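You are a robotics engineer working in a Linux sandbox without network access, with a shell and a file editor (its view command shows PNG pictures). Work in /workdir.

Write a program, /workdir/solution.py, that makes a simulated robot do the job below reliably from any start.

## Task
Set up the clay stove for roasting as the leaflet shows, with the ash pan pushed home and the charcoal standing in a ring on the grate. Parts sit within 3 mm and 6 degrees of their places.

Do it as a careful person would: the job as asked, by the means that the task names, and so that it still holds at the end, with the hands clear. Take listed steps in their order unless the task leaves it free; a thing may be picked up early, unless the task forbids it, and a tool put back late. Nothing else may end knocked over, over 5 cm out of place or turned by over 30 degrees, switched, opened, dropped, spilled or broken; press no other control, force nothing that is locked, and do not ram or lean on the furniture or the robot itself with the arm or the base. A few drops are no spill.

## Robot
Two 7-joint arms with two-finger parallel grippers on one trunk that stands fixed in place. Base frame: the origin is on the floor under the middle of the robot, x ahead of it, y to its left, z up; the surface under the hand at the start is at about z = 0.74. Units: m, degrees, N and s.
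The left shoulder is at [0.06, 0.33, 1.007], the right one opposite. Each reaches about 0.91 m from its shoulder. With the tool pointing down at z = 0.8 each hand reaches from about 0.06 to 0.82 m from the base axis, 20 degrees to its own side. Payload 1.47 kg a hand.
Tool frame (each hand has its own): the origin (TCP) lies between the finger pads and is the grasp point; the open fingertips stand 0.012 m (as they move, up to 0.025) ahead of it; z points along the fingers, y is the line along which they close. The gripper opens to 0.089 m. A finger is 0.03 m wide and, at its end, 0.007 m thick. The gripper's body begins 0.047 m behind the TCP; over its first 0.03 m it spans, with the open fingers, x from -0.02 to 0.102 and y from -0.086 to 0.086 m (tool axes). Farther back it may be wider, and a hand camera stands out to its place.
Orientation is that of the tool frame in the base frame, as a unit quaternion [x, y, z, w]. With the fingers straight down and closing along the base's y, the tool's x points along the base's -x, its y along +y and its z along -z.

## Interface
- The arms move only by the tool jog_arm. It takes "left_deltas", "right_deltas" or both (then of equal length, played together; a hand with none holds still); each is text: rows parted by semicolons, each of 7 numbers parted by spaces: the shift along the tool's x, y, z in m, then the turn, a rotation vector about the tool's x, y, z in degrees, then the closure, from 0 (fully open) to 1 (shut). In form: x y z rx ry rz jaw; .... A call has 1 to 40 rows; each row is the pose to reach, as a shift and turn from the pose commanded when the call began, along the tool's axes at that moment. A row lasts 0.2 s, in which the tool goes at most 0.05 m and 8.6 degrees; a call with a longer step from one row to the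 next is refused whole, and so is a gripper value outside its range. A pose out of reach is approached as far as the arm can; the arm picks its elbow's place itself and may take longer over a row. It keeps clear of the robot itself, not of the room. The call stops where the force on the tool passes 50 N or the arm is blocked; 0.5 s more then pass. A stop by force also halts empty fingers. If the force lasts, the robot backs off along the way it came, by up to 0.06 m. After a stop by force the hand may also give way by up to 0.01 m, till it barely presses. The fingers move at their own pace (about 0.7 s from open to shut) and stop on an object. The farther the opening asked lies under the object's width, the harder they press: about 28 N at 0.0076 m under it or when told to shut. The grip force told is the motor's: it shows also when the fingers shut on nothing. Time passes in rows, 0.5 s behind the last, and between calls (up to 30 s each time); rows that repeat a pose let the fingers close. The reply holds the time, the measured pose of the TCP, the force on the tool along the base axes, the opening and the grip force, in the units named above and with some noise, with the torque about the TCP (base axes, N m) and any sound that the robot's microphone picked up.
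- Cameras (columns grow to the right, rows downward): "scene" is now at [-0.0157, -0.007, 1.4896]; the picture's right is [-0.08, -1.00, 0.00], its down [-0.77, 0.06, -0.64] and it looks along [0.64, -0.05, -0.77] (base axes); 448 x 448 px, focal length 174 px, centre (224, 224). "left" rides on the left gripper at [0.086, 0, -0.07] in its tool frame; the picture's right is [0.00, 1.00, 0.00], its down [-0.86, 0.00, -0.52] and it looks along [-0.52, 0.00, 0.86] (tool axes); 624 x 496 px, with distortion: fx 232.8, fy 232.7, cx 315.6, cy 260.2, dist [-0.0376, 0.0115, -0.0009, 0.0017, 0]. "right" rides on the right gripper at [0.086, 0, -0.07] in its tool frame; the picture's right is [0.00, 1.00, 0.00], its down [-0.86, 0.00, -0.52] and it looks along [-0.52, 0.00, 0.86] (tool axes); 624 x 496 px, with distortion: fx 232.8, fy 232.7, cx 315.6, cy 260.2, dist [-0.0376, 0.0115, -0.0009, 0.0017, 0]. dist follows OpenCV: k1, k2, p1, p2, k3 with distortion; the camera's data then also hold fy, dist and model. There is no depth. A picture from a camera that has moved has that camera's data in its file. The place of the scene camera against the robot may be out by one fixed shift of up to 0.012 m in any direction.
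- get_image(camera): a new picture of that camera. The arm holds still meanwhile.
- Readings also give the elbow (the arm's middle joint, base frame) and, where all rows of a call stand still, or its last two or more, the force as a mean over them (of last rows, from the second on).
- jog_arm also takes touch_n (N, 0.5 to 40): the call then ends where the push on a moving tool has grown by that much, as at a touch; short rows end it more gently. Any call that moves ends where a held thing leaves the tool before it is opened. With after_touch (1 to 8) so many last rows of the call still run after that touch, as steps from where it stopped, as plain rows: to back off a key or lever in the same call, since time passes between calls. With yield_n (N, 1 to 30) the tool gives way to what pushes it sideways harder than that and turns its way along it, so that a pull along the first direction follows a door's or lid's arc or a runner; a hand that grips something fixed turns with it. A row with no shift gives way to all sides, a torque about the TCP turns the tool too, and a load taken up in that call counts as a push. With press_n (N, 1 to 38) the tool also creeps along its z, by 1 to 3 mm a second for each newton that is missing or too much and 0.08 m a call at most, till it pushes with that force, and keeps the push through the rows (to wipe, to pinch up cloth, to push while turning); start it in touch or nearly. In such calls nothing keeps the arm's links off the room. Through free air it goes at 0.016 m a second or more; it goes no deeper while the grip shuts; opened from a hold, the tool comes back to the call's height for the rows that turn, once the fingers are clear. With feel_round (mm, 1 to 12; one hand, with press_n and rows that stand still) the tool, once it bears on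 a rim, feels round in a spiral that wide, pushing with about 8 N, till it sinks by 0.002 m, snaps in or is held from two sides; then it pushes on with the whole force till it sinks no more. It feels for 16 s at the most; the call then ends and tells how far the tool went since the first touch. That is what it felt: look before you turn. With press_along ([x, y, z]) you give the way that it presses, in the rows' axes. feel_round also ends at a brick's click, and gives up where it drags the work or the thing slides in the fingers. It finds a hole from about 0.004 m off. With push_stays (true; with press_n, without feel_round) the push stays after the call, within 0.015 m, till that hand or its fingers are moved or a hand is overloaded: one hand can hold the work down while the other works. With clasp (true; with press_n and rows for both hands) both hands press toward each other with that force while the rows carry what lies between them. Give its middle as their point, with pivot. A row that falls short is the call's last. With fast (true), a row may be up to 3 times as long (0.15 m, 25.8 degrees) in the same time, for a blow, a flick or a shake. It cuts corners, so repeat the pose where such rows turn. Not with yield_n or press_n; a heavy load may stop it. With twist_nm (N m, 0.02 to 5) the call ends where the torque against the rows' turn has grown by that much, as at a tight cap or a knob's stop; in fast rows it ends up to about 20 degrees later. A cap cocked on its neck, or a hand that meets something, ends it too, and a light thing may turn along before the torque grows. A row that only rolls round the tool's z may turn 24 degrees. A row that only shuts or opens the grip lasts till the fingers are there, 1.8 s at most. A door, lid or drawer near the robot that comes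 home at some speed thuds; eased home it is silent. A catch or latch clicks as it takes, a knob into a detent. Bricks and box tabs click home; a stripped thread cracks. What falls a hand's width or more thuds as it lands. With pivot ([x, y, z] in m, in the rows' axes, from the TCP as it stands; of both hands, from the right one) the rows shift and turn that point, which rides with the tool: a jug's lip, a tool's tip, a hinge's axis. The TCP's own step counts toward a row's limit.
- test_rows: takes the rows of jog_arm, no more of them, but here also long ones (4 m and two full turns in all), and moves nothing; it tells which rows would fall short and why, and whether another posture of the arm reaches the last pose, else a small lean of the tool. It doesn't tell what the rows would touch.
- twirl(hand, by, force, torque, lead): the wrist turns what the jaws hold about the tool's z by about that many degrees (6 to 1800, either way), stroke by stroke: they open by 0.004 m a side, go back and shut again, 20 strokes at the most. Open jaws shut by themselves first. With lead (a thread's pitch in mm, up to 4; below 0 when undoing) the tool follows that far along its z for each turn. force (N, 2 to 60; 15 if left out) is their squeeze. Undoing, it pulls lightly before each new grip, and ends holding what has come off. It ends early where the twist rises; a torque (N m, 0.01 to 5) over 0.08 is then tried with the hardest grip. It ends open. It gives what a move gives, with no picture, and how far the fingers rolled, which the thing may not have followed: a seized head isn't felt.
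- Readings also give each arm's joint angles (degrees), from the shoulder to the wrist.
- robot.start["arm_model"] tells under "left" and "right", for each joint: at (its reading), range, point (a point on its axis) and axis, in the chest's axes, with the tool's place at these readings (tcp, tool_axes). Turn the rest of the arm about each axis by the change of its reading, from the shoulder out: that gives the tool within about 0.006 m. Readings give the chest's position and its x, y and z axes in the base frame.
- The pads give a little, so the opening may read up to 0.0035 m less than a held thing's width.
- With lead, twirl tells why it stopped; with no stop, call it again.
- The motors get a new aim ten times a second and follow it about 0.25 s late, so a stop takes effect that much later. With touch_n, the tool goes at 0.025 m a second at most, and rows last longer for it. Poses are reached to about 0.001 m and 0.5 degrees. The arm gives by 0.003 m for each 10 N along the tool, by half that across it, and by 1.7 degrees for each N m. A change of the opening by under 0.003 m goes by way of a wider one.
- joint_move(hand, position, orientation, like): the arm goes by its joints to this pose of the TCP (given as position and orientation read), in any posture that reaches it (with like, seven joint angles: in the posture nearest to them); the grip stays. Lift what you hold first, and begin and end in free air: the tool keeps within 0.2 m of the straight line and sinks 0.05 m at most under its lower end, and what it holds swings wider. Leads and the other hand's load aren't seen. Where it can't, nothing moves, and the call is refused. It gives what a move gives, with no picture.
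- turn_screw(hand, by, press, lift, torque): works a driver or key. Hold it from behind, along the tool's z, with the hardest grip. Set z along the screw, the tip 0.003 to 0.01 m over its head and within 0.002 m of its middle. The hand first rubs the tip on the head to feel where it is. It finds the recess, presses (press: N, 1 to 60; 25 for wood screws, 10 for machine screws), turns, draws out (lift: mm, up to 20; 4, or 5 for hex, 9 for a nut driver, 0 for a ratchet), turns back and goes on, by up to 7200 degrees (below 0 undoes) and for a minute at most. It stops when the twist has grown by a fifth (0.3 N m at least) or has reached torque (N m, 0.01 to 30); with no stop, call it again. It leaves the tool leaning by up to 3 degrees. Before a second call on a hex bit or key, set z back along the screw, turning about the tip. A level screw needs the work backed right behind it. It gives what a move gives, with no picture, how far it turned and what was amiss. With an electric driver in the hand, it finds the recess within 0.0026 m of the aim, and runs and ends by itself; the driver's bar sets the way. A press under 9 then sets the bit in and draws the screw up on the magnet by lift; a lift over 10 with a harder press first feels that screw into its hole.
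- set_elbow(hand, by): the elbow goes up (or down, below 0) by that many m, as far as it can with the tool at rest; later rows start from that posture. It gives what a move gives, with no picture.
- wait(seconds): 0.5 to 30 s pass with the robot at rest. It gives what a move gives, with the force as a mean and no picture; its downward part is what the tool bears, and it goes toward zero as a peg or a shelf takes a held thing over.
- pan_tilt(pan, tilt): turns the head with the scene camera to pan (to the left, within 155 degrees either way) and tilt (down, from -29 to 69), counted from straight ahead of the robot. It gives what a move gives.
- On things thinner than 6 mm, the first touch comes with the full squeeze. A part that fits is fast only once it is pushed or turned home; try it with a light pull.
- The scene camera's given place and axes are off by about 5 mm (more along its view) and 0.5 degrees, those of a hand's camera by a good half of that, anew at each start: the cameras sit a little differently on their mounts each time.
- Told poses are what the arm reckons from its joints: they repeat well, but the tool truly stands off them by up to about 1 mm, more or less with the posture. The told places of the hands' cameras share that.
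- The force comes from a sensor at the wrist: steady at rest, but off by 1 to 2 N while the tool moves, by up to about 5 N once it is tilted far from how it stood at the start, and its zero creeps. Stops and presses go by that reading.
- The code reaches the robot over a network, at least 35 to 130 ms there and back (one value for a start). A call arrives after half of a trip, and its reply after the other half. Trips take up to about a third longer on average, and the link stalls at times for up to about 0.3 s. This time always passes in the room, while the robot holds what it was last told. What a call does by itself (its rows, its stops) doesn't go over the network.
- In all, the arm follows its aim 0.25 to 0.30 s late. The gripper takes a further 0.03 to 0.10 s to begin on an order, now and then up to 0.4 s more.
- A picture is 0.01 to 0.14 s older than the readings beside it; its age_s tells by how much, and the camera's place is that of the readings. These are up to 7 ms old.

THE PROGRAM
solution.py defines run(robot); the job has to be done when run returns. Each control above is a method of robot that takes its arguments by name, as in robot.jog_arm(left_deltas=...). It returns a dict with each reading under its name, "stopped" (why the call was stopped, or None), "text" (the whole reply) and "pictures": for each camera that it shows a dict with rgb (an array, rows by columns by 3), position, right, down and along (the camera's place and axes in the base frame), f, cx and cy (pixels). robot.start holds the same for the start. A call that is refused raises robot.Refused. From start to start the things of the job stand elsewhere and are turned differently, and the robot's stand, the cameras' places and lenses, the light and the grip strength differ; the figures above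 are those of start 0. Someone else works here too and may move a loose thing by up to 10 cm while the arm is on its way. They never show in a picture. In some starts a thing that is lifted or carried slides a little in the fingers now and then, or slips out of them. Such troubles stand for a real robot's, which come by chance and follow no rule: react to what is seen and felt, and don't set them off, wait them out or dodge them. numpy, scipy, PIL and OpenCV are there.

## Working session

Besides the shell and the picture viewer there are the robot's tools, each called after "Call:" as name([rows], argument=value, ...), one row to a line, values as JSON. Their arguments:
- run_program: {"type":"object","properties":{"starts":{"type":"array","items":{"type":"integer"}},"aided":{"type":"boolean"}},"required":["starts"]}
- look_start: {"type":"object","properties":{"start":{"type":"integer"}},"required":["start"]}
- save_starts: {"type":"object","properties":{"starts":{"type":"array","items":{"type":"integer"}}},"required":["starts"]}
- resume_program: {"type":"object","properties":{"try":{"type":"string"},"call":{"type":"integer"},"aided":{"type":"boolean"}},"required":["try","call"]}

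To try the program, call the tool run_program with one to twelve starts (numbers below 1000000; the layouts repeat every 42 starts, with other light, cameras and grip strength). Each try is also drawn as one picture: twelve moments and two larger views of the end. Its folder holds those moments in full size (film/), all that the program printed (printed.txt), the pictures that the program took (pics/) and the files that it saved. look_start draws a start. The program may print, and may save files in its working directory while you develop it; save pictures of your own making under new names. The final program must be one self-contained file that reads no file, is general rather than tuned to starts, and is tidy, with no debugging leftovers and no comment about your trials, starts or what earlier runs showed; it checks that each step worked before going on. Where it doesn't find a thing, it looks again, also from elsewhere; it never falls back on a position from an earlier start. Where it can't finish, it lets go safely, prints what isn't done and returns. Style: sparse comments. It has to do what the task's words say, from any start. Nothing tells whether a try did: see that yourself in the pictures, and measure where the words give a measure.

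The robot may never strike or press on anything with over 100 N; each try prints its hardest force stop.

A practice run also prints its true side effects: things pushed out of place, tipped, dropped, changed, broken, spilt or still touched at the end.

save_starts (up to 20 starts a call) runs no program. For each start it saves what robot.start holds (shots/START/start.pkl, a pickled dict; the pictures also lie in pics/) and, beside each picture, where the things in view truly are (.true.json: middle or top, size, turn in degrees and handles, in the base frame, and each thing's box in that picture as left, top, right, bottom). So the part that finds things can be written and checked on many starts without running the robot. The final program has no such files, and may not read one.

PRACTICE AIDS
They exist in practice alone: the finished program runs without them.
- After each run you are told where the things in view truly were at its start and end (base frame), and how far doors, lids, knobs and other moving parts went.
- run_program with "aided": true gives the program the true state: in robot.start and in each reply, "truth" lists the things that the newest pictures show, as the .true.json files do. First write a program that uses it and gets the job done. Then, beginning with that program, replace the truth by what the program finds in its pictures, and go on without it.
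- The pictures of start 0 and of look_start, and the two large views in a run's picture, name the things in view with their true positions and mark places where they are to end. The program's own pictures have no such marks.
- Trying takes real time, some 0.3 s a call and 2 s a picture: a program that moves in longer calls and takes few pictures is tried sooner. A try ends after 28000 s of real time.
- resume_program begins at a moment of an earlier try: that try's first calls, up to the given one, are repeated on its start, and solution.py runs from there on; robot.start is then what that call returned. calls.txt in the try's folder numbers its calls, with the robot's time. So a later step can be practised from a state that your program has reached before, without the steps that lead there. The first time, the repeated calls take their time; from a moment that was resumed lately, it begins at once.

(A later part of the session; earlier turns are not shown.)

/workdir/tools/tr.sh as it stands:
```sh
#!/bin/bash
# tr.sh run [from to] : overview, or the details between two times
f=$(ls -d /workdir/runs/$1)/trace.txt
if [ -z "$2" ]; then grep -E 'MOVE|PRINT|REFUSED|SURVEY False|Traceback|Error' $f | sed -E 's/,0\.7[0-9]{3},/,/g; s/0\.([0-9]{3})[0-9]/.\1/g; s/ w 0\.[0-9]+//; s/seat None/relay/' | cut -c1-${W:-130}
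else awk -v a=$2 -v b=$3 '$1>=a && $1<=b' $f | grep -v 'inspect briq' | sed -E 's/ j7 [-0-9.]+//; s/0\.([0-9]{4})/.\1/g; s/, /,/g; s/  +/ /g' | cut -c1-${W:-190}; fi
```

Call:
run_program(starts=[4,5,13,15,18,24,26,32,34,37,40,41], aided=true)

```text
start 4: the program ran to its end; ended at 635 s after 291 calls; force stops 0; side effects: none; picture: runs/015_start4/film.png
truly, at the start (base frame, m): clay stove middle [0.613, -0.131, 0.821], turned -90.0 degrees; ash pan middle [0.717, 0.197, 0.758], turned -87.0 degrees; clay grate middle [0.639, 0.323, 0.762], turned -67.0 degrees; charcoal briquette middle [0.395, 0.364, 0.767], turned -49.0 degrees; charcoal briquette middle [0.845, -0.006, 0.767], turned 43.0 degrees; charcoal briquette middle [0.484, 0.059, 0.767], turned 25.0 degrees; charcoal briquette middle [0.582, 0.08, 0.767], turned 160.0 degrees; charcoal briquette middle [0.505, 0.331, 0.772], turned -72.0 degrees; charcoal briquette middle [0.416, 0.079, 0.767], turned 119.0 degrees; pot rest middle [0.676, -0.286, 0.759], turned -127.0 degrees; pot rest middle [0.425, -0.169, 0.752], turned -73.0 degrees; pot rest middle [0.371, -0.321, 0.752], turned -179.0 degrees; round grill middle [0.641, -0.382, 0.759], turned 1.0 degrees; charcoal tray middle [0.644, 0.276, 0.747], turned -87.0 degrees
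truly, at the end (base frame, m): clay stove middle [0.613, -0.131, 0.821], turned -90.0 degrees; ash pan middle [0.564, -0.13, 0.767], turned -90.0 degrees; charcoal briquette middle [0.65, -0.11, 0.854], turned 90.0 degrees; charcoal briquette middle [0.614, -0.172, 0.854], turned 90.0 degrees; charcoal briquette middle [0.614, -0.09, 0.854], turned -150.0 degrees; charcoal briquette middle [0.649, -0.151, 0.854], turned 150.0 degrees; pot rest middle [0.702, -0.131, 0.902], turned -17.0 degrees; pot rest middle [0.57, -0.207, 0.902], turned 56.0 degrees; round grill middle [0.614, -0.131, 0.928], turned -90.0 degrees
The stove is set up.

start 5: the program ran to its end; ended at 864 s after 424 calls; force stops 0; side effects: none; picture: runs/015_start5/film.png
truly, at the start (base frame, m): clay stove middle [0.609, 0.307, 0.821], turned -178.0 degrees; ash pan middle [0.732, 0.546, 0.758], turned -90.0 degrees; clay grate middle [0.75, 0.674, 0.762], turned -90.0 degrees; charcoal briquette middle [0.59, 0.458, 0.767], turned 88.0 degrees; charcoal briquette middle [0.537, 0.531, 0.772], turned -139.0 degrees; charcoal briquette middle [0.457, 0.371, 0.767], turned 71.0 degrees; charcoal briquette middle [0.571, 0.682, 0.772], turned 10.0 degrees; charcoal briquette middle [0.384, 0.387, 0.767], turned -115.0 degrees; pot rest middle [0.471, -0.076, 0.757], turned -107.0 degrees; pot rest middle [0.42, 0.213, 0.752], turned -71.0 degrees; pot rest middle [0.47, 0.097, 0.757], turned -96.0 degrees; round grill middle [0.636, -0.014, 0.759], turned -9.0 degrees; grill tray middle [0.604, -0.018, 0.747], turned -92.0 degrees; charcoal tray middle [0.662, 0.628, 0.747], turned -90.0 degrees
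truly, at the end (base frame, m): clay stove middle [0.609, 0.307, 0.821], turned -178.0 degrees; ash pan middle [0.608, 0.357, 0.767], turned -178.0 degrees; clay grate middle [0.608, 0.307, 0.832], turned -119.0 degrees; charcoal briquette middle [0.632, 0.273, 0.854], turned -58.0 degrees; charcoal briquette middle [0.568, 0.306, 0.854], turned 2.0 degrees; charcoal briquette middle [0.65, 0.309, 0.854], turned -58.0 degrees; charcoal briquette middle [0.589, 0.27, 0.854], turned 62.0 degrees; charcoal briquette middle [0.629, 0.344, 0.854], turned 62.0 degrees; charcoal briquette middle [0.587, 0.342, 0.854], turned 62.0 degrees; pot rest middle [0.471, -0.076, 0.757], turned -107.0 degrees; pot rest middle [0.42, 0.213, 0.752], turned -71.0 degrees; pot rest middle [0.47, 0.097, 0.757], turned -96.0 degrees; round grill middle [0.636, -0.014, 0.759], turned -9.0 degrees; red napkin middle [0.482, -0.508, 0.757], its own corners [[0.414, -0.429, 0.741], [0.411, -0.582, 0.741], [0.549, -0.557, 0.741], [0.531, -0.419, 0.743]], 28% lying open
Looking again, as the ash pan did not go in.
Looking again, as the ash pan did not get to the door.
Looking again, as there is no way on with the briquette.
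Looking again, as the briquette is not where it was.
Not in place: 1 briquette, 3 pot rest, 1 grill

start 13: the program ran to its end; ended at 795 s after 394 calls; force stops 0; side effects: none; picture: runs/015_start13/film.png
truly, at the start (base frame, m): clay stove middle [0.567, -0.053, 0.821], turned -180.0 degrees; ash pan middle [0.8, -0.009, 0.753], turned 104.0 degrees; clay grate middle [0.738, 0.317, 0.762], turned 180.0 degrees; charcoal briquette middle [0.577, 0.283, 0.772], turned -133.0 degrees; charcoal briquette middle [0.844, 0.465, 0.767], turned -66.0 degrees; charcoal briquette middle [0.802, 0.092, 0.767], turned 28.0 degrees; charcoal briquette middle [0.567, 0.373, 0.772], turned -52.0 degrees; charcoal briquette middle [0.459, 0.122, 0.767], turned 78.0 degrees; charcoal briquette middle [0.602, 0.096, 0.767], turned -31.0 degrees; pot rest middle [0.67, -0.183, 0.752], turned -81.0 degrees; pot rest middle [0.555, -0.394, 0.757], turned 87.0 degrees; pot rest middle [0.45, -0.329, 0.752], turned 41.0 degrees; round grill middle [0.701, -0.367, 0.759], turned -92.0 degrees
truly, at the end (base frame, m): clay stove middle [0.548, -0.028, 0.821], turned -168.0 degrees; ash pan middle [0.538, 0.02, 0.767], turned -168.0 degrees; clay grate middle [0.548, -0.029, 0.832], turned -48.0 degrees; charcoal briquette middle [0.575, -0.059, 0.854], turned -48.0 degrees; charcoal briquette middle [0.589, -0.021, 0.854], turned -108.0 degrees; charcoal briquette middle [0.521, 0.002, 0.854], turned 132.0 degrees; charcoal briquette middle [0.535, -0.068, 0.854], turned 12.0 degrees; charcoal briquette middle [0.561, 0.01, 0.854], turned 71.0 degrees; charcoal briquette middle [0.508, -0.037, 0.854], turned -48.0 degrees; pot rest middle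 [0.566, -0.115, 0.902], turned 91.0 degrees; pot rest middle [0.613, 0.03, 0.902], turned -80.0 degrees; pot rest middle [0.464, -0.002, 0.902], turned 157.0 degrees; round grill middle [0.549, -0.029, 0.928], turned 12.0 degrees
Looking again, as the left arm has no way there.
Looking again, as a thing slipped out of the left hand.
Looking again, as a thing slipped out of the left hand.
The stove is set up.

start 15: the program ran to its end; ended at 722 s after 363 calls; force stops 0; side effects: none; picture: runs/015_start15/film.png
truly, at the start (base frame, m): clay stove middle [0.736, 0.17, 0.821], turned 82.0 degrees; ash pan middle [0.53, 0.044, 0.753], turned -9.0 degrees; clay grate middle [0.71, 0.47, 0.762], turned -90.0 degrees; charcoal briquette middle [0.362, 0.368, 0.767], turned -71.0 degrees; charcoal briquette middle [0.329, 0.442, 0.767], turned 69.0 degrees; charcoal briquette middle [0.745, 0.362, 0.772], turned 27.0 degrees; charcoal briquette middle [0.612, 0.333, 0.772], turned 9.0 degrees; charcoal briquette middle [0.405, 0.307, 0.767], turned 144.0 degrees; charcoal briquette middle [0.55, 0.279, 0.767], turned 31.0 degrees; pot rest middle [0.444, 0.112, 0.752], turned -115.0 degrees; pot rest middle [0.374, 0.015, 0.752], turned 43.0 degrees; pot rest middle [0.34, -0.256, 0.752], turned 158.0 degrees; round grill middle [0.636, -0.186, 0.759], turned 11.0 degrees
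truly, at the end (base frame, m): clay stove middle [0.651, 0.151, 0.821], turned 16.0 degrees; ash pan middle [0.664, 0.103, 0.767], turned 16.0 degrees; clay grate middle [0.651, 0.151, 0.832], turned 76.0 degrees; charcoal briquette middle [0.611, 0.139, 0.854], turned -44.0 degrees; charcoal briquette middle [0.68, 0.122, 0.854], turned 16.0 degrees; charcoal briquette middle [0.69, 0.163, 0.854], turned 76.0 degrees; charcoal briquette middle [0.641, 0.111, 0.854], turned -44.0 degrees; charcoal briquette middle [0.66, 0.191, 0.854], turned -163.0 degrees; charcoal briquette middle [0.621, 0.18, 0.854], turned -164.0 degrees; pot rest middle [0.626, 0.236, 0.902], turned -78.0 degrees; pot rest middle [0.59, 0.087, 0.902], turned -142.0 degrees; pot rest middle [0.736, 0.13, 0.902], turned -89.0 degrees; round grill middle [0.648, 0.15, 0.928], turned 16.0 degrees; red napkin middle [0.483, -0.708, 0.757], its own corners [[0.414, -0.629, 0.741], [0.411, -0.782, 0.741], [0.55, -0.757, 0.741], [0.531, -0.619, 0.743]], 28% lying open
The stove is set up.

start 18: the program ran to its end; ended at 6086 s after 3136 calls; force stops 0; side effects: none; picture: runs/015_start18/film.png
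truly, at the start (base frame, m): clay stove middle [0.574, -0.082, 0.821], turned 84.0 degrees; ash pan middle [0.619, 0.184, 0.758], turned -98.0 degrees; clay grate middle [0.733, 0.325, 0.762], turned -177.0 degrees; charcoal briquette middle [0.678, 0.457, 0.767], turned -78.0 degrees; charcoal briquette middle [0.408, 0.004, 0.767], turned -143.0 degrees; charcoal briquette middle [0.811, 0.001, 0.767], turned 64.0 degrees; charcoal briquette middle [0.494, 0.068, 0.767], turned 94.0 degrees; charcoal briquette middle [0.361, 0.135, 0.767], turned 111.0 degrees; charcoal briquette middle [0.721, -0.026, 0.767], turned 160.0 degrees; pot rest middle [0.334, -0.272, 0.752], turned -14.0 degrees; pot rest middle [0.372, -0.09, 0.752], turned -60.0 degrees; pot rest middle [0.454, -0.231, 0.752], turned 9.0 degrees; round grill middle [0.62, -0.391, 0.759], turned 115.0 degrees; charcoal tray middle [0.638, 0.266, 0.747], turned -88.0 degrees
truly, at the end (base frame, m): clay stove middle [0.525, -0.064, 0.821], turned 30.0 degrees; ash pan middle [0.412, 0.438, 0.753], turned -64.0 degrees; clay grate middle [0.733, 0.325, 0.762], turned -177.0 degrees; charcoal briquette middle [0.678, 0.457, 0.767], turned -78.0 degrees; charcoal briquette middle [0.555, 0.293, 0.772], turned -180.0 degrees; charcoal briquette middle [0.811, 0.001, 0.767], turned 64.0 degrees; charcoal briquette middle [0.38, 0.244, 0.767], turned 60.0 degrees; charcoal briquette middle [0.361, 0.135, 0.767], turned 111.0 degrees; charcoal briquette middle [0.721, -0.026, 0.767], turned 160.0 degrees; pot rest middle [0.334, -0.272, 0.752], turned -14.0 degrees; pot rest middle [0.38, -0.356, 0.752], turned -61.0 degrees; pot rest middle [0.454, -0.231, 0.752], turned 9.0 degrees; round grill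 middle [0.62, -0.391, 0.759], turned 115.0 degrees
re.
Looking again, as the right arm has no way there.
Looking again, as the right arm has no way there.
Looking again, as the right arm has no way there.
Looking again, as the right arm has no way there.
Looking again, as the right arm has no way there.
Looking again, as the right arm has no way there.
Looking again, as the right arm has no way there.
Looking again, as the right arm has no way there.
Looking again, as a thing slipped out of the right hand.
Looking again, as the right arm has no way there.
Looking again, as the right arm has no way there.
Looking again, as the right arm has no way there.
Looking again, as the right arm has no way there.
Looking again, as the right arm has no way there.
Looking again, as the right arm has no way there.
Looking again, as the right arm has no way there.
Looking again, as the right arm has no way there.
Looking again, as the right arm has no way there.
Looking again, as the right arm has no way there.
Looking again, as the right arm has no way there.
Looking again, as the right arm has no way there.
Looking again, as the right arm has no way there.
Looking again, as the right arm has no way there.
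Looking again, as the right arm has no way there.
Looking again, as the right arm has no way there.
Looking again, as the right arm has no way there.
Looking again, as the right arm has no way there.
Looking again, as the right arm has no way there.
Looking again, as a thing slipped out of the right hand.
Looking again, as something is in the way.
Looking again, as something is in the way.
Looking again, as something is in the way.
Looking again, as something is in the way.
Looking again, as something is in the way.
Looking again, as the right arm has no way there.
Looking again, as the right arm has no way there.
Looking again, as the right arm has no way there.
Looking again, as the right arm has no way there.
Looking again, as the right arm has no way there.
Looking again, as the right arm has no way there.
Looking again, as the right arm has no way there.
Looking again, as the right arm has no way there.
Looking again, as the right arm has no way there.
Looking again, as the right arm has no way there.
Looking again, as the right arm has no way there.
Looking again, as the right arm has no way there.
Looking again, as the right arm has no way there.
Looking again, as the right arm has no way there.
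Looking again, as the right arm has no way there.
Not in place: 1 ash pan, 1 grate, 6 briquette, 3 pot rest, 1 grill

start 24: the program ran to its end; ended at 759 s after 401 calls; force stops 0; side effects: none; picture: runs/015_start24/film.png
truly, at the start (base frame, m): clay stove middle [0.409, -0.039, 0.821], turned -22.0 degrees; ash pan middle [0.884, 0.065, 0.753], turned 77.0 degrees; clay grate middle [0.764, 0.255, 0.762], turned 82.0 degrees; charcoal briquette middle [0.58, 0.217, 0.772], turned 133.0 degrees; charcoal briquette middle [0.698, -0.06, 0.767], turned 95.0 degrees; charcoal briquette middle [0.472, 0.285, 0.767], turned 60.0 degrees; charcoal briquette middle [0.644, 0.122, 0.767], turned -96.0 degrees; charcoal briquette middle [0.678, 0.481, 0.767], turned 43.0 degrees; charcoal briquette middle [0.744, 0.364, 0.772], turned -46.0 degrees; pot rest middle [0.631, -0.085, 0.752], turned 141.0 degrees; pot rest middle [0.804, -0.164, 0.752], turned -46.0 degrees; pot rest middle [0.543, -0.214, 0.752], turned 54.0 degrees; round grill middle [0.69, -0.388, 0.759], turned -93.0 degrees
truly, at the end (base frame, m): clay stove middle [0.408, -0.033, 0.821], turned -4.0 degrees; ash pan middle [0.404, -0.082, 0.767], turned -4.0 degrees; clay grate middle [0.409, -0.032, 0.832], turned -64.0 degrees; charcoal briquette middle [0.426, -0.069, 0.854], turned 176.0 degrees; charcoal briquette middle [0.367, -0.029, 0.854], turned -124.0 degrees; charcoal briquette middle [0.45, -0.036, 0.854], turned 56.0 degrees; charcoal briquette middle [0.432, 0.001, 0.854], turned 56.0 degrees; charcoal briquette middle [0.386, -0.067, 0.854], turned 116.0 degrees; charcoal briquette middle [0.392, 0.004, 0.854], turned -124.0 degrees;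 pot rest middle [0.329, -0.071, 0.902], turned 150.0 degrees; pot rest middle [0.415, 0.055, 0.902], turned 42.0 degrees; pot rest middle [0.481, -0.082, 0.902], turned 91.0 degrees; round grill middle [0.409, -0.032, 0.928], turned -4.0 degrees
Looking again, as a thing slipped out of the left hand.
Looking again, as a thing slipped out of the left hand.
Looking again, as the left arm has no way there.
Looking again, as a thing slipped out of the right hand.
The stove is set up.

start 26: the program ran to its end; ended at 589 s after 279 calls; force stops 0; side effects: none; picture: runs/015_start26/film.png
truly, at the start (base frame, m): clay stove middle [0.446, -0.093, 0.821], turned -86.0 degrees; ash pan middle [0.845, 0.035, 0.753], turned 95.0 degrees; clay grate middle [0.679, 0.279, 0.762], turned 24.0 degrees; charcoal briquette middle [0.609, -0.015, 0.767], turned -144.0 degrees; charcoal briquette middle [0.662, 0.126, 0.772], turned 47.0 degrees; charcoal briquette middle [0.404, 0.209, 0.767], turned 44.0 degrees; charcoal briquette middle [0.577, 0.41, 0.767], turned 100.0 degrees; charcoal briquette middle [0.524, 0.12, 0.772], turned -128.0 degrees; charcoal briquette middle [0.795, -0.127, 0.767], turned -57.0 degrees; pot rest middle [0.614, -0.186, 0.752], turned 48.0 degrees; pot rest middle [0.678, -0.219, 0.752], turned 102.0 degrees; pot rest middle [0.637, -0.282, 0.752], turned 15.0 degrees; round grill middle [0.547, -0.493, 0.759], turned -135.0 degrees
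truly, at the end (base frame, m): clay stove middle [0.451, -0.078, 0.821], turned -12.0 degrees; ash pan middle [0.44, -0.126, 0.767], turned -12.0 degrees; clay grate middle [0.452, -0.078, 0.832], turned 108.0 degrees; charcoal briquette middle [0.491, -0.086, 0.854], turned -133.0 degrees; charcoal briquette middle [0.479, -0.048, 0.854], turned 108.0 degrees; charcoal briquette middle [0.425, -0.109, 0.854], turned -12.0 degrees; charcoal briquette middle [0.465, -0.117, 0.854], turned -12.0 degrees; charcoal briquette middle [0.439, -0.039, 0.854], turned 48.0 degrees; charcoal briquette middle [0.411, -0.07, 0.854], turned 108.0 degrees; pot rest middle [0.517, -0.136, 0.902], turned -142.0 degrees; pot rest middle [0.368, -0.105, 0.902], turned 149.0 degrees; pot rest middle [0.47, 0.008, 0.902], turned 62.0 degrees; round grill middle [0.451, -0.078, 0.928], turned -13.0 degrees
The stove is set up.

start 32: the program ran to its end; ended at 707 s after 315 calls; force stops 0; side effects: none; picture: runs/015_start32/film.png
truly, at the start (base frame, m): clay stove middle [0.634, -0.057, 0.821], turned -90.0 degrees; ash pan middle [0.691, 0.242, 0.758], turned -90.0 degrees; clay grate middle [0.71, 0.37, 0.762], turned -90.0 degrees; charcoal briquette middle [0.66, 0.178, 0.767], turned -91.0 degrees; charcoal briquette middle [0.541, 0.162, 0.767], turned 139.0 degrees; charcoal briquette middle [0.43, -0.097, 0.767], turned -79.0 degrees; charcoal briquette middle [0.545, 0.252, 0.772], turned -147.0 degrees; charcoal briquette middle [0.476, 0.238, 0.772], turned -9.0 degrees; charcoal briquette middle [0.845, 0.019, 0.767], turned -148.0 degrees; pot rest middle [0.367, 0.089, 0.752], turned -99.0 degrees; pot rest middle [0.52, -0.223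, 0.757], turned 42.0 degrees; pot rest middle [0.462, -0.227, 0.757], turned 158.0 degrees; round grill middle [0.661, -0.311, 0.759], turned -89.0 degrees
truly, at the end (base frame, m): clay stove middle [0.512, -0.059, 0.821], turned -153.0 degrees; ash pan middle [0.491, -0.014, 0.767], turned -153.0 degrees; clay grate middle [0.512, -0.059, 0.832], turned 27.0 degrees; charcoal briquette middle [0.514, -0.018, 0.854], turned -33.0 degrees; charcoal briquette middle [0.548, -0.04, 0.854], turned -93.0 degrees; charcoal briquette middle [0.475, -0.077, 0.854], turned 27.0 degrees; charcoal briquette middle [0.547, -0.081, 0.854], turned -93.0 degrees; charcoal briquette middle [0.477, -0.037, 0.854], turned 87.0 degrees; charcoal briquette middle [0.511, -0.1, 0.854], turned -93.0 degrees; pot rest middle [0.559, 0.015, 0.902], turned -92.0 degrees; pot rest middle [0.551, -0.137, 0.902], turned 29.0 degrees; pot rest middle [0.424, -0.055, 0.902], turned 6.0 degrees; round grill middle [0.512, -0.059, 0.928], turned 27.0 degrees
The stove is set up.

start 34: the program ran to its end; ended at 629 s after 303 calls; force stops 0; side effects: none; picture: runs/015_start34/film.png
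truly, at the start (base frame, m): clay stove middle [0.732, -0.056, 0.821], turned -170.0 degrees; ash pan middle [0.728, 0.192, 0.758], turned -79.0 degrees; clay grate middle [0.723, 0.321, 0.762], turned -79.0 degrees; charcoal briquette middle [0.579, 0.212, 0.772], turned 155.0 degrees; charcoal briquette middle [0.378, 0.119, 0.767], turned -44.0 degrees; charcoal briquette middle [0.431, -0.182, 0.767], turned -139.0 degrees; charcoal briquette middle [0.567, 0.298, 0.772], turned -131.0 degrees; charcoal briquette middle [0.548, 0.056, 0.767], turned 46.0 degrees; charcoal briquette middle [0.386, -0.086, 0.767], turned -159.0 degrees; pot rest middle [0.635, -0.231, 0.752], turned 29.0 degrees; pot rest middle [0.475, -0.122, 0.752], turned 16.0 degrees; pot rest middle [0.562, -0.283, 0.752], turned 74.0 degrees; round grill middle [0.576, -0.437, 0.759], turned 14.0 degrees; grill tray middle [0.622, -0.425, 0.747], turned -90.0 degrees
truly, at the end (base frame, m): clay stove middle [0.539, 0.012, 0.821], turned -164.0 degrees; ash pan middle [0.525, 0.06, 0.767], turned -164.0 degrees; clay grate middle [0.539, 0.013, 0.832], turned -104.0 degrees; charcoal briquette middle [0.568, -0.017, 0.854], turned 136.0 degrees; charcoal briquette middle [0.577, 0.024, 0.854], turned 76.0 degrees; charcoal briquette middle [0.508, 0.042, 0.854], turned -164.0 degrees; charcoal briquette middle [0.529, -0.028, 0.854], turned -43.0 degrees; charcoal briquette middle [0.547, 0.053, 0.854], turned 137.0 degrees; charcoal briquette middle [0.499, 0.0, 0.854], turned -164.0 degrees; pot rest middle [0.453, 0.032, 0.902], turned -153.0 degrees; pot rest middle [0.564, -0.072, 0.902], turned -166.0 degrees; pot rest middle [0.6, 0.076, 0.902], turned -93.0 degrees; round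 grill middle [0.539, 0.012, 0.928], turned 17.0 degrees
Looking again, as the ash pan is not where it was.
The stove is set up.

start 37: the program ran to its end; ended at 1910 s after 1049 calls; force stops 0; side effects: stove right is still touched; picture: runs/015_start37/film.png
truly, at the start (base frame, m): clay stove middle [0.703, -0.029, 0.821], turned -86.0 degrees; ash pan middle [0.76, 0.171, 0.758], turned -95.0 degrees; clay grate middle [0.791, 0.296, 0.762], turned -95.0 degrees; charcoal briquette middle [0.675, 0.447, 0.767], turned -58.0 degrees; charcoal briquette middle [0.458, 0.045, 0.767], turned 45.0 degrees; charcoal briquette middle [0.564, 0.315, 0.772], turned -139.0 degrees; charcoal briquette middle [0.636, 0.341, 0.772], turned 23.0 degrees; charcoal briquette middle [0.428, 0.364, 0.767], turned 154.0 degrees; charcoal briquette middle [0.428, -0.059, 0.767], turned 91.0 degrees; pot rest middle [0.495, -0.415, 0.758], turned -134.0 degrees; pot rest middle [0.567, -0.365, 0.757], turned -36.0 degrees; pot rest middle [0.482, -0.171, 0.752], turned -1.0 degrees; round grill middle [0.708, -0.38, 0.759], turned -89.0 degrees
truly, at the end (base frame, m): clay stove middle [0.578, -0.008, 0.821], turned -16.0 degrees; ash pan middle [0.564, -0.055, 0.767], turned -16.0 degrees; charcoal briquette middle [0.618, -0.019, 0.854], turned -76.0 degrees; charcoal briquette middle [0.608, 0.022, 0.854], turned 44.0 degrees; charcoal briquette middle [0.588, -0.047, 0.854], turned 164.0 degrees; charcoal briquette middle [0.549, -0.037, 0.854], turned 44.0 degrees; charcoal briquette middle [0.569, 0.032, 0.854], turned -136.0 degrees; charcoal briquette middle [0.539, 0.004, 0.854], turned 104.0 degrees; pot rest middle [0.149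, -0.373, 0.758], turned -147.0 degrees; pot rest middle [0.493, -0.029, 0.902], turned 43.0 degrees; round grill middle [0.388, -0.392, 0.759], turned -102.0 degrees; grill tray middle [0.32, -0.376, 0.747], turned -102.0 degrees
Looking again, as the right arm has no way there.
Looking again, as the right arm has no way there.
Looking again, as the right arm has no way there.
Looking again, as the right arm has no way there.
Looking again, as the briquette is not where it was.
Looking again, as a thing slipped out of the right hand.
Looking again, as a thing slipped out of the right hand.
Looking again, as a thing slipped out of the right hand.
Looking again, as a thing slipped out of the right hand.
Looking again, as a thing slipped out of the right hand.
Looking again, as the pot rest is not where it was.
Looking again, as a thing slipped out of the right hand.
Looking again, as a thing slipped out of the right hand.
Looking again, as a thing slipped out of the right hand.
Looking again, as a thing slipped out of the right hand.
Not in place: 1 pot rest, 1 grill

start 40: the program ran to its end; ended at 675 s after 325 calls; force stops 0; side effects: none; picture: runs/015_start40/film.png
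truly, at the start (base frame, m): clay stove middle [0.651, 0.017, 0.821], turned -95.0 degrees; ash pan middle [0.741, 0.192, 0.758], turned -90.0 degrees; clay grate middle [0.637, 0.321, 0.762], turned 7.0 degrees; charcoal briquette middle [0.452, 0.345, 0.767], turned -138.0 degrees; charcoal briquette middle [0.404, 0.077, 0.767], turned -9.0 degrees; charcoal briquette middle [0.822, -0.088, 0.767], turned 36.0 degrees; charcoal briquette middle [0.696, 0.452, 0.767], turned 32.0 degrees; charcoal briquette middle [0.504, 0.072, 0.767], turned 148.0 degrees; charcoal briquette middle [0.439, -0.137, 0.767], turned 164.0 degrees; pot rest middle [0.432, -0.308, 0.752], turned 151.0 degrees; pot rest middle [0.711, -0.126, 0.752], turned -84.0 degrees; pot rest middle [0.571, -0.561, 0.752], turned -95.0 degrees; round grill middle [0.717, -0.375, 0.759], turned -90.0 degrees; charcoal tray middle [0.672, 0.275, 0.747], turned -90.0 degrees
truly, at the end (base frame, m): clay stove middle [0.568, 0.005, 0.821], turned -144.0 degrees; ash pan middle [0.539, 0.045, 0.767], turned -144.0 degrees; clay grate middle [0.569, 0.004, 0.832], turned -23.0 degrees; charcoal briquette middle [0.535, -0.02, 0.854], turned -144.0 degrees; charcoal briquette middle [0.531, 0.021, 0.854], turned -83.0 degrees; charcoal briquette middle [0.606, -0.012, 0.854], turned 156.0 degrees; charcoal briquette middle [0.564, 0.045, 0.854], turned 96.0 degrees; charcoal briquette middle [0.602, 0.029, 0.854], turned -144.0 degrees; charcoal briquette middle [0.573, -0.036, 0.854], turned 156.0 degrees; pot rest middle [0.481, -0.004, 0.902], turned -74.0 degrees; pot rest middle [0.621, -0.066, 0.902], turned -89.0 degrees; round grill middle [0.569, 0.005, 0.928], turned 36.0 degrees
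Looking again, as the briquette is not where it was.
The stove is set up.

start 41: the program ran to its end; ended at 864 s after 395 calls; force stops 0; side effects: none; picture: runs/015_start41/film.png
truly, at the start (base frame, m): clay stove middle [0.614, 0.05, 0.821], turned -94.0 degrees; ash pan middle [0.823, 0.107, 0.753], turned 162.0 degrees; clay grate middle [0.728, 0.379, 0.762], turned -15.0 degrees; charcoal briquette middle [0.634, 0.607, 0.767], turned -156.0 degrees; charcoal briquette middle [0.446, 0.221, 0.767], turned -116.0 degrees; charcoal briquette middle [0.457, -0.038, 0.767], turned -178.0 degrees; charcoal briquette middle [0.6, 0.255, 0.772], turned 148.0 degrees; charcoal briquette middle [0.46, 0.082, 0.767], turned -39.0 degrees; charcoal briquette middle [0.466, 0.373, 0.767], turned 64.0 degrees; pot rest middle [0.691, -0.112, 0.752], turned 95.0 degrees; pot rest middle [0.509, -0.27, 0.757], turned 53.0 degrees; pot rest middle [0.534, -0.124, 0.752], turned -127.0 degrees; round grill middle [0.704, -0.295, 0.759], turned -91.0 degrees
truly, at the end (base frame, m): clay stove middle [0.465, 0.04, 0.821], turned -7.0 degrees; ash pan middle [0.46, -0.009, 0.767], turned -7.0 degrees; clay grate middle [0.466, 0.041, 0.832], turned -7.0 degrees; charcoal briquette middle [0.44, 0.008, 0.854], turned -127.0 degrees; charcoal briquette middle [0.425, 0.045, 0.854], turned 173.0 degrees; charcoal briquette middle [0.481, 0.003, 0.854], turned 53.0 degrees; charcoal briquette middle [0.49, 0.073, 0.854], turned 173.0 degrees; charcoal briquette middle [0.506, 0.035, 0.854], turned -7.0 degrees; charcoal briquette middle [0.449, 0.078, 0.854], turned -127.0 degrees; pot rest middle [0.384, 0.006, 0.902], turned -171.0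 degrees; pot rest middle [0.476, 0.128, 0.902], turned 91.0 degrees; pot rest middle [0.535, -0.012, 0.902], turned -113.0 degrees; round grill middle [0.466, 0.041, 0.928], turned -7.0 degrees
Looking again, as a thing slipped out of the left hand.
Looking again, as the briquette is not where it was.
The stove is set up.
```

```bash
cd /workdir; ls -d runs/015* | wc -l; df -h /workdir | tail -1
```

```text
12
/dev/vda        252G  4.4G   77G   6% /
```

```bash
cd /workdir && ls -la --time-style=full-iso runs/015*/trace.txt | awk '{print $7,$9}' | cut -c1-8,19- | tr '\n' ' '; echo; for k in 13 18 24 37; do echo == $k; W=250 tools/tr.sh 015_start$k | grep -B1 REFUSED | head -4; done; grep -h REFUSED runs/015*/trace.txt | cut -c8-90 | sort | uniq -c; tools/tr.sh 015_start18 | grep -v -E 'REFUSED|PRINT' | head -12
```

```text
22:06:12 runs/015_start13/trace.txt 22:04:24 runs/015_start15/trace.txt 00:31:11 runs/015_start18/trace.txt 22:04:52 runs/015_start24/trace.txt 22:01:04 runs/015_start26/trace.txt 22:04:12 runs/015_start32/trace.txt 22:02:50 runs/015_start34/trace.txt 22:35:09 runs/015_start37/trace.txt 22:00:55 runs/015_start4/trace.txt 22:03:30 runs/015_start40/trace.txt 22:07:37 runs/015_start41/trace.txt 22:09:44 runs/015_start5/trace.txt 
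== 13
 224.9 MOVE briquette  left (.603,.094,29.6) -> (.588,-.020,.828,-168.1) seat 5 pitch 15 cost 1.2 0.1s
 241.5    REFUSED joint_move it found no way there; nothing moved
== 18
 171.0 MOVE ash pan  right (.619,.185,-98.1) -> (.551,-.105,30.4) seat 0 pitch 28 cost 1.4 1.6s
 201.0    REFUSED joint_move it found no way there; nothing moved
--
 313.8 MOVE ash pan  right (.614,.185,-97.8) -> (.549,-.106,29.9) seat 0 pitch 28 cost 2.7 1.5s
== 24
 232.6 MOVE ash pan  right (.380,-.313,0.0) -> (.405,-.081,-4.3) seat 0 pitch 28 cost 0.5 1.8s
 232.6    REFUSED joint_move it found no way there; nothing moved
== 37
 136.8 MOVE ash pan  right (.758,.171,-95.5) -> (.564,-.054,-15.8) seat 0 pitch 38 cost 3.1 1.4s
 157.6    REFUSED joint_move it found no way there; nothing moved
--
 198.6 MOVE ash pan  right (.758,.171,-95.0) -> (.563,-.054,-16.0) seat 0 pitch 38 cost 3.7 1.1s
     51    REFUSED joint_move it found no way there; nothing moved
  26.0 MOVE pot rest  right (.372,-.092,0.4) -> (.380,-.356,0.0) relay pitch 0 cost 1.4 4.7s
  78.8 MOVE briquette  left (.495,.069,32.2) -> (.380,.243,0.0) relay pitch 15 cost 0.9 2.8s
 114.3 MOVE briquette  left (.408,.003,34.5) -> (.555,.293,0.0) relay pitch 15 cost 1.2 2.1s
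 147.1 MOVE stove  left (.574,-.081,84.1) -> (.515,-.060,24.1) relay pitch 0 cost 0.0 2.2s
 171.0 MOVE ash pan  right (.619,.185,-98.1) -> (.551,-.105,30.4) seat 0 pitch 28 cost 1.4 1.6s
 238.4 MOVE ash pan  right (.619,.185,-98.4) -> (.550,-.105,30.4) seat 0 pitch 28 cost 2.1 1.2s
 313.8 MOVE ash pan  right (.614,.185,-97.8) -> (.549,-.106,29.9) seat 0 pitch 28 cost 2.7 1.5s
 408.4 MOVE ash pan  right (.614,.185,-97.9) -> (.549,-.106,30.0) seat 0 pitch 28 cost 3.4 1.5s
 525.2 MOVE ash pan  right (.614,.184,-98.2) -> (.549,-.106,29.8) seat 0 pitch 28 cost 4.1 2.8s
 648.1 MOVE ash pan  right (.614,.184,-98.3) -> (.549,-.106,29.9) seat 0 pitch 28 cost 4.8 2.1s
 766.9 MOVE ash pan  right (.615,.184,-98.3) -> (.549,-.106,29.9) seat 0 pitch 28 cost 5.5 2.0s
 885.1 MOVE ash pan  right (.614,.184,-98.6) -> (.549,-.106,29.9) seat 0 pitch 28 cost 6.2 2.9s
```

```bash
cd /workdir && W=200 tools/tr.sh 015_start5; W=200 tools/tr.sh 015_start37 | grep -v REFUSED | sed -n 1,60p | cut -c1-125
```

```text
  26.9 MOVE briquette  left (.756,.358,6.8) -> (.430,.474,0.0) relay pitch 52 cost 8.6 1.4s
  71.8 MOVE briquette  left (.588,.459,27.7) -> (.405,.574,0.0) relay pitch 15 cost 1.1 2.0s
 106.5 MOVE ash pan  left (.731,.547,-89.7) -> (.355,.674,-90.0) relay pitch 0 cost 2.8 2.1s
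 144.8 MOVE ash pan  left (.355,.674,-90.0) -> (.607,.357,-178.1) seat 0 pitch 28 cost 0.3 2.0s
 224.7 PRINT Looking again, as the ash pan did not go in.
 243.2 MOVE ash pan  left (.355,.675,-90.0) -> (.607,.357,-178.1) seat 0 pitch 28 cost 1.0 1.1s
 305.0 PRINT Looking again, as the ash pan did not get to the door.
 347.4 MOVE ash pan  left (.356,.676,-90.7) -> (.607,.356,-178.1) seat 0 pitch 28 cost 1.7 1.7s
 411.4 MOVE grate  left (.750,.674,30.1) -> (.608,.307,.815,2.0) seat 1 pitch 15 cost 2.5 0.2s
 446.1 MOVE briquette  left (.457,.372,11.5) -> (.589,.271,.828,2.0) seat 3 pitch 15 cost 1.2 0.1s
 475.0 MOVE briquette  left (.537,.532,41.5) -> (.649,.311,.828,122.2) seat 5 pitch 0 cost 0.7 0.1s
 507.0 MOVE briquette  left (.384,.388,4.9) -> (.587,.342,.828,-178.0) seat 7 pitch 0 cost 0.8 0.2s
 541.8 MOVE briquette  left (.430,.473,0.4) -> (.630,.272,.828,121.9) seat 4 pitch 0 cost 1.6 0.2s
 577.5 MOVE briquette  left (.405,.574,-0.4) -> (.568,.306,.828,-58.0) seat 2 pitch 0 cost 1.6 0.2s
 608.8 MOVE briquette  left (.571,.683,10.4) -> (.627,.345,.828,62.1) seat 6 pitch 0 cost 1.6 0.1s
 639.8 NO MOVE
 639.8 PRINT Looking again, as there is no way on with the briquette.
 667.5 SURVEY False stov(0.609,0.308,-178) tray(0.605,-0.018,88) tray(0.665,0.625,88) leaf(0.871,0.040,-90) gril(0.636,-0.015,171) pot (0.472,-0.076,1) pot (0.419,0.212,-1) pot (0.469,0.097,1)
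 704.9 SURVEY False stov(0.609,0.308,-178) tray(0.605,-0.017,88) tray(0.663,0.626,88) leaf(0.870,0.046,-90) gril(0.636,-0.015,171) pot (0.472,-0.076,-1) pot (0.470,0.097,4) pot (0.419,0.212,1)
 741.2 MOVE briquette  right (.479,-.522,43.4) -> (.355,-.075,0.0) relay pitch 0 cost 3.7 0.1s
 760.5 PRINT Looking again, as the briquette is not where it was.
 815.9 SURVEY False stov(0.609,0.308,-178) tray(0.605,-0.018,88) tray(0.663,0.630,90) leaf(0.871,0.041,-90) gril(0.636,-0.015,171) pot (0.472,-0.076,-1) pot (0.470,0.097,-2) pot (0.419,0.212,0)
 853.7 NO MOVE
 863.7 PRINT Not in place: 1 briquette, 3 pot rest, 1 grill
  25.7 MOVE briquette  left (.457,.046,43.2) -> (.380,.136,0.0) relay pitch 0 cost 0.3 2.3s
  75.8 MOVE briquette  right (.427,-.058,26.3) -> (.380,-.139,0.0) relay pitch 0 cost 0.3 2.8s
 113.7 MOVE stove  right (.701,-.027,-85.6) -> (.560,.000,-5.6) relay pitch 0 cost 0.0 2.6s
 136.8 MOVE ash pan  right (.758,.171,-95.5) -> (.564,-.054,-15.8) seat 0 pitch 38 cost 3.1 1.4s
 173.9 PRINT Looking again, as the right arm has no way there.
 198.6 MOVE ash pan  right (.758,.171,-95.0) -> (.563,-.054,-16.0) seat 0 pitch 38 cost 3.7 1.1s
 249.3 PRINT Looking again, as the right arm has no way there.
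 298.0 MOVE ash pan  right (.759,.172,-94.7) -> (.564,-.054,-15.8) seat 0 pitch 38 cost 4.5 1.6s
 346.8 PRINT Looking again, as the right arm has no way there.
 394.0 MOVE ash pan  right (.760,.173,-94.2) -> (.564,-.054,-15.7) seat 0 pitch 38 cost 5.1 1.8s
 448.1 PRINT Looking again, as the right arm has no way there.
 514.7 MOVE ash pan  left (.760,.173,-94.0) -> (.380,-.289,150.0) relay pitch 0 cost 3.6 1.5s
 565.1 MOVE ash pan  right (.380,-.289,150.0) -> (.564,-.054,-15.8) seat 0 pitch 28 cost 0.2 1.9s
 618.4 MOVE grate  left (.789,.297,24.7) -> (.577,-.007,.815,-15.9) seat 1 pitch 15 cost 1.2 0.1s
 659.7 MOVE briquette  right (.380,-.139,0.8) -> (.537,.004,.828,44.0) seat 5 pitch 0 cost 0.7 0.2s
 693.0 MOVE briquette  left (.378,.136,0.9) -> (.606,.020,.828,44.1) seat 3 pitch 0 cost 0.7 0.1s
 728.3 MOVE briquette  left (.562,.314,41.7) -> (.588,-.046,.828,44.0) seat 7 pitch 0 cost 0.8 0.1s
 738.6 PRINT Looking again, as the briquette is not where it was.
 766.6 MOVE briquette  left (.587,.263,28.6) -> (.587,-.046,.828,-15.7) seat 7 pitch 0 cost 0.8 0.1s
 805.8 MOVE briquette  left (.633,.341,24.6) -> (.549,-.034,.828,44.1) seat 6 pitch 0 cost 1.6 0.1s
 837.1 MOVE briquette  left (.427,.362,33.3) -> (.567,.033,.828,104.0) seat 4 pitch 0 cost 1.6 0.1s
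 868.6 MOVE briquette  left (.673,.447,9.5) -> (.616,-.018,.828,-15.9) seat 2 pitch 0 cost 1.8 0.1s
 900.5 MOVE pot rest  right (.481,-.171,0.6) -> (.493,-.027,.890,44.1) seat 9 pitch 0 cost 0.1 0.5s
 937.9 MOVE pot rest  right (.566,-.363,-4.9) -> (.638,-.070,.890,44.3) seat 10 pitch 0 cost 0.1 0.2s
 971.0 MOVE pot rest  right (.494,-.413,2.5) -> (.430,-.378,0.0) relay pitch 0 cost 1.3 0.3s
 988.7 PRINT Looking again, as a thing slipped out of the right hand.
1017.3 SURVEY False stov(0.577,-0.007,-16) tray(0.627,-0.382,93) tray(0.698,0.259,85) leaf(0.923,-0.347,-90) gril(0.697,-0.37
1052.3 MOVE pot rest  right (.461,-.419,1.4) -> (.380,-.379,0.0) relay pitch 0 cost 1.6 0.4s
1076.9 PRINT Looking again, as a thing slipped out of the right hand.
1130.9 MOVE pot rest  right (.410,-.418,1.0) -> (.480,-.393,0.0) relay pitch 0 cost 1.4 0.2s
1155.8 PRINT Looking again, as a thing slipped out of the right hand.
1211.3 MOVE pot rest  right (.363,-.422,-3.0) -> (.430,-.394,0.0) relay pitch 15 cost 1.5 0.3s
1234.3 PRINT Looking again, as a thing slipped out of the right hand.
1306.5 MOVE pot rest  right (.341,-.412,1.0) -> (.430,-.351,0.0) relay pitch 15 cost 2.5 0.3s
1332.3 PRINT Looking again, as a thing slipped out of the right hand.
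1409.3 MOVE pot rest  right (.308,-.408,1.5) -> (.380,-.398,0.0) relay pitch 30 cost 2.8 0.3s
1426.5 PRINT Looking again, as the pot rest is not where it was.
1500.3 MOVE pot rest  right (.308,-.408,0.2) -> (.380,-.399,0.0) relay pitch 15 cost 3.1 0.2s
1523.2 PRINT Looking again, as a thing slipped out of the right hand.
1605.1 MOVE pot rest  right (.264,-.405,-0.9) -> (.355,-.344,0.0) relay pitch 30 cost 3.3 0.2s
1627.1 PRINT Looking again, as a thing slipped out of the right hand.
1702.6 MOVE pot rest  right (.224,-.380,-1.1) -> (.380,-.155,0.0) relay pitch 42 cost 5.3 0.3s
1726.1 PRINT Looking again, as a thing slipped out of the right hand.
1799.7 MOVE pot rest  right (.186,-.387,-1.9) -> (.380,-.183,0.0) relay pitch 42 cost 5.9 0.3s
1823.6 PRINT Looking again, as a thing slipped out of the right hand.
1900.7 NO MOVE
1909.7 PRINT Not in place: 1 pot rest, 1 grill
```

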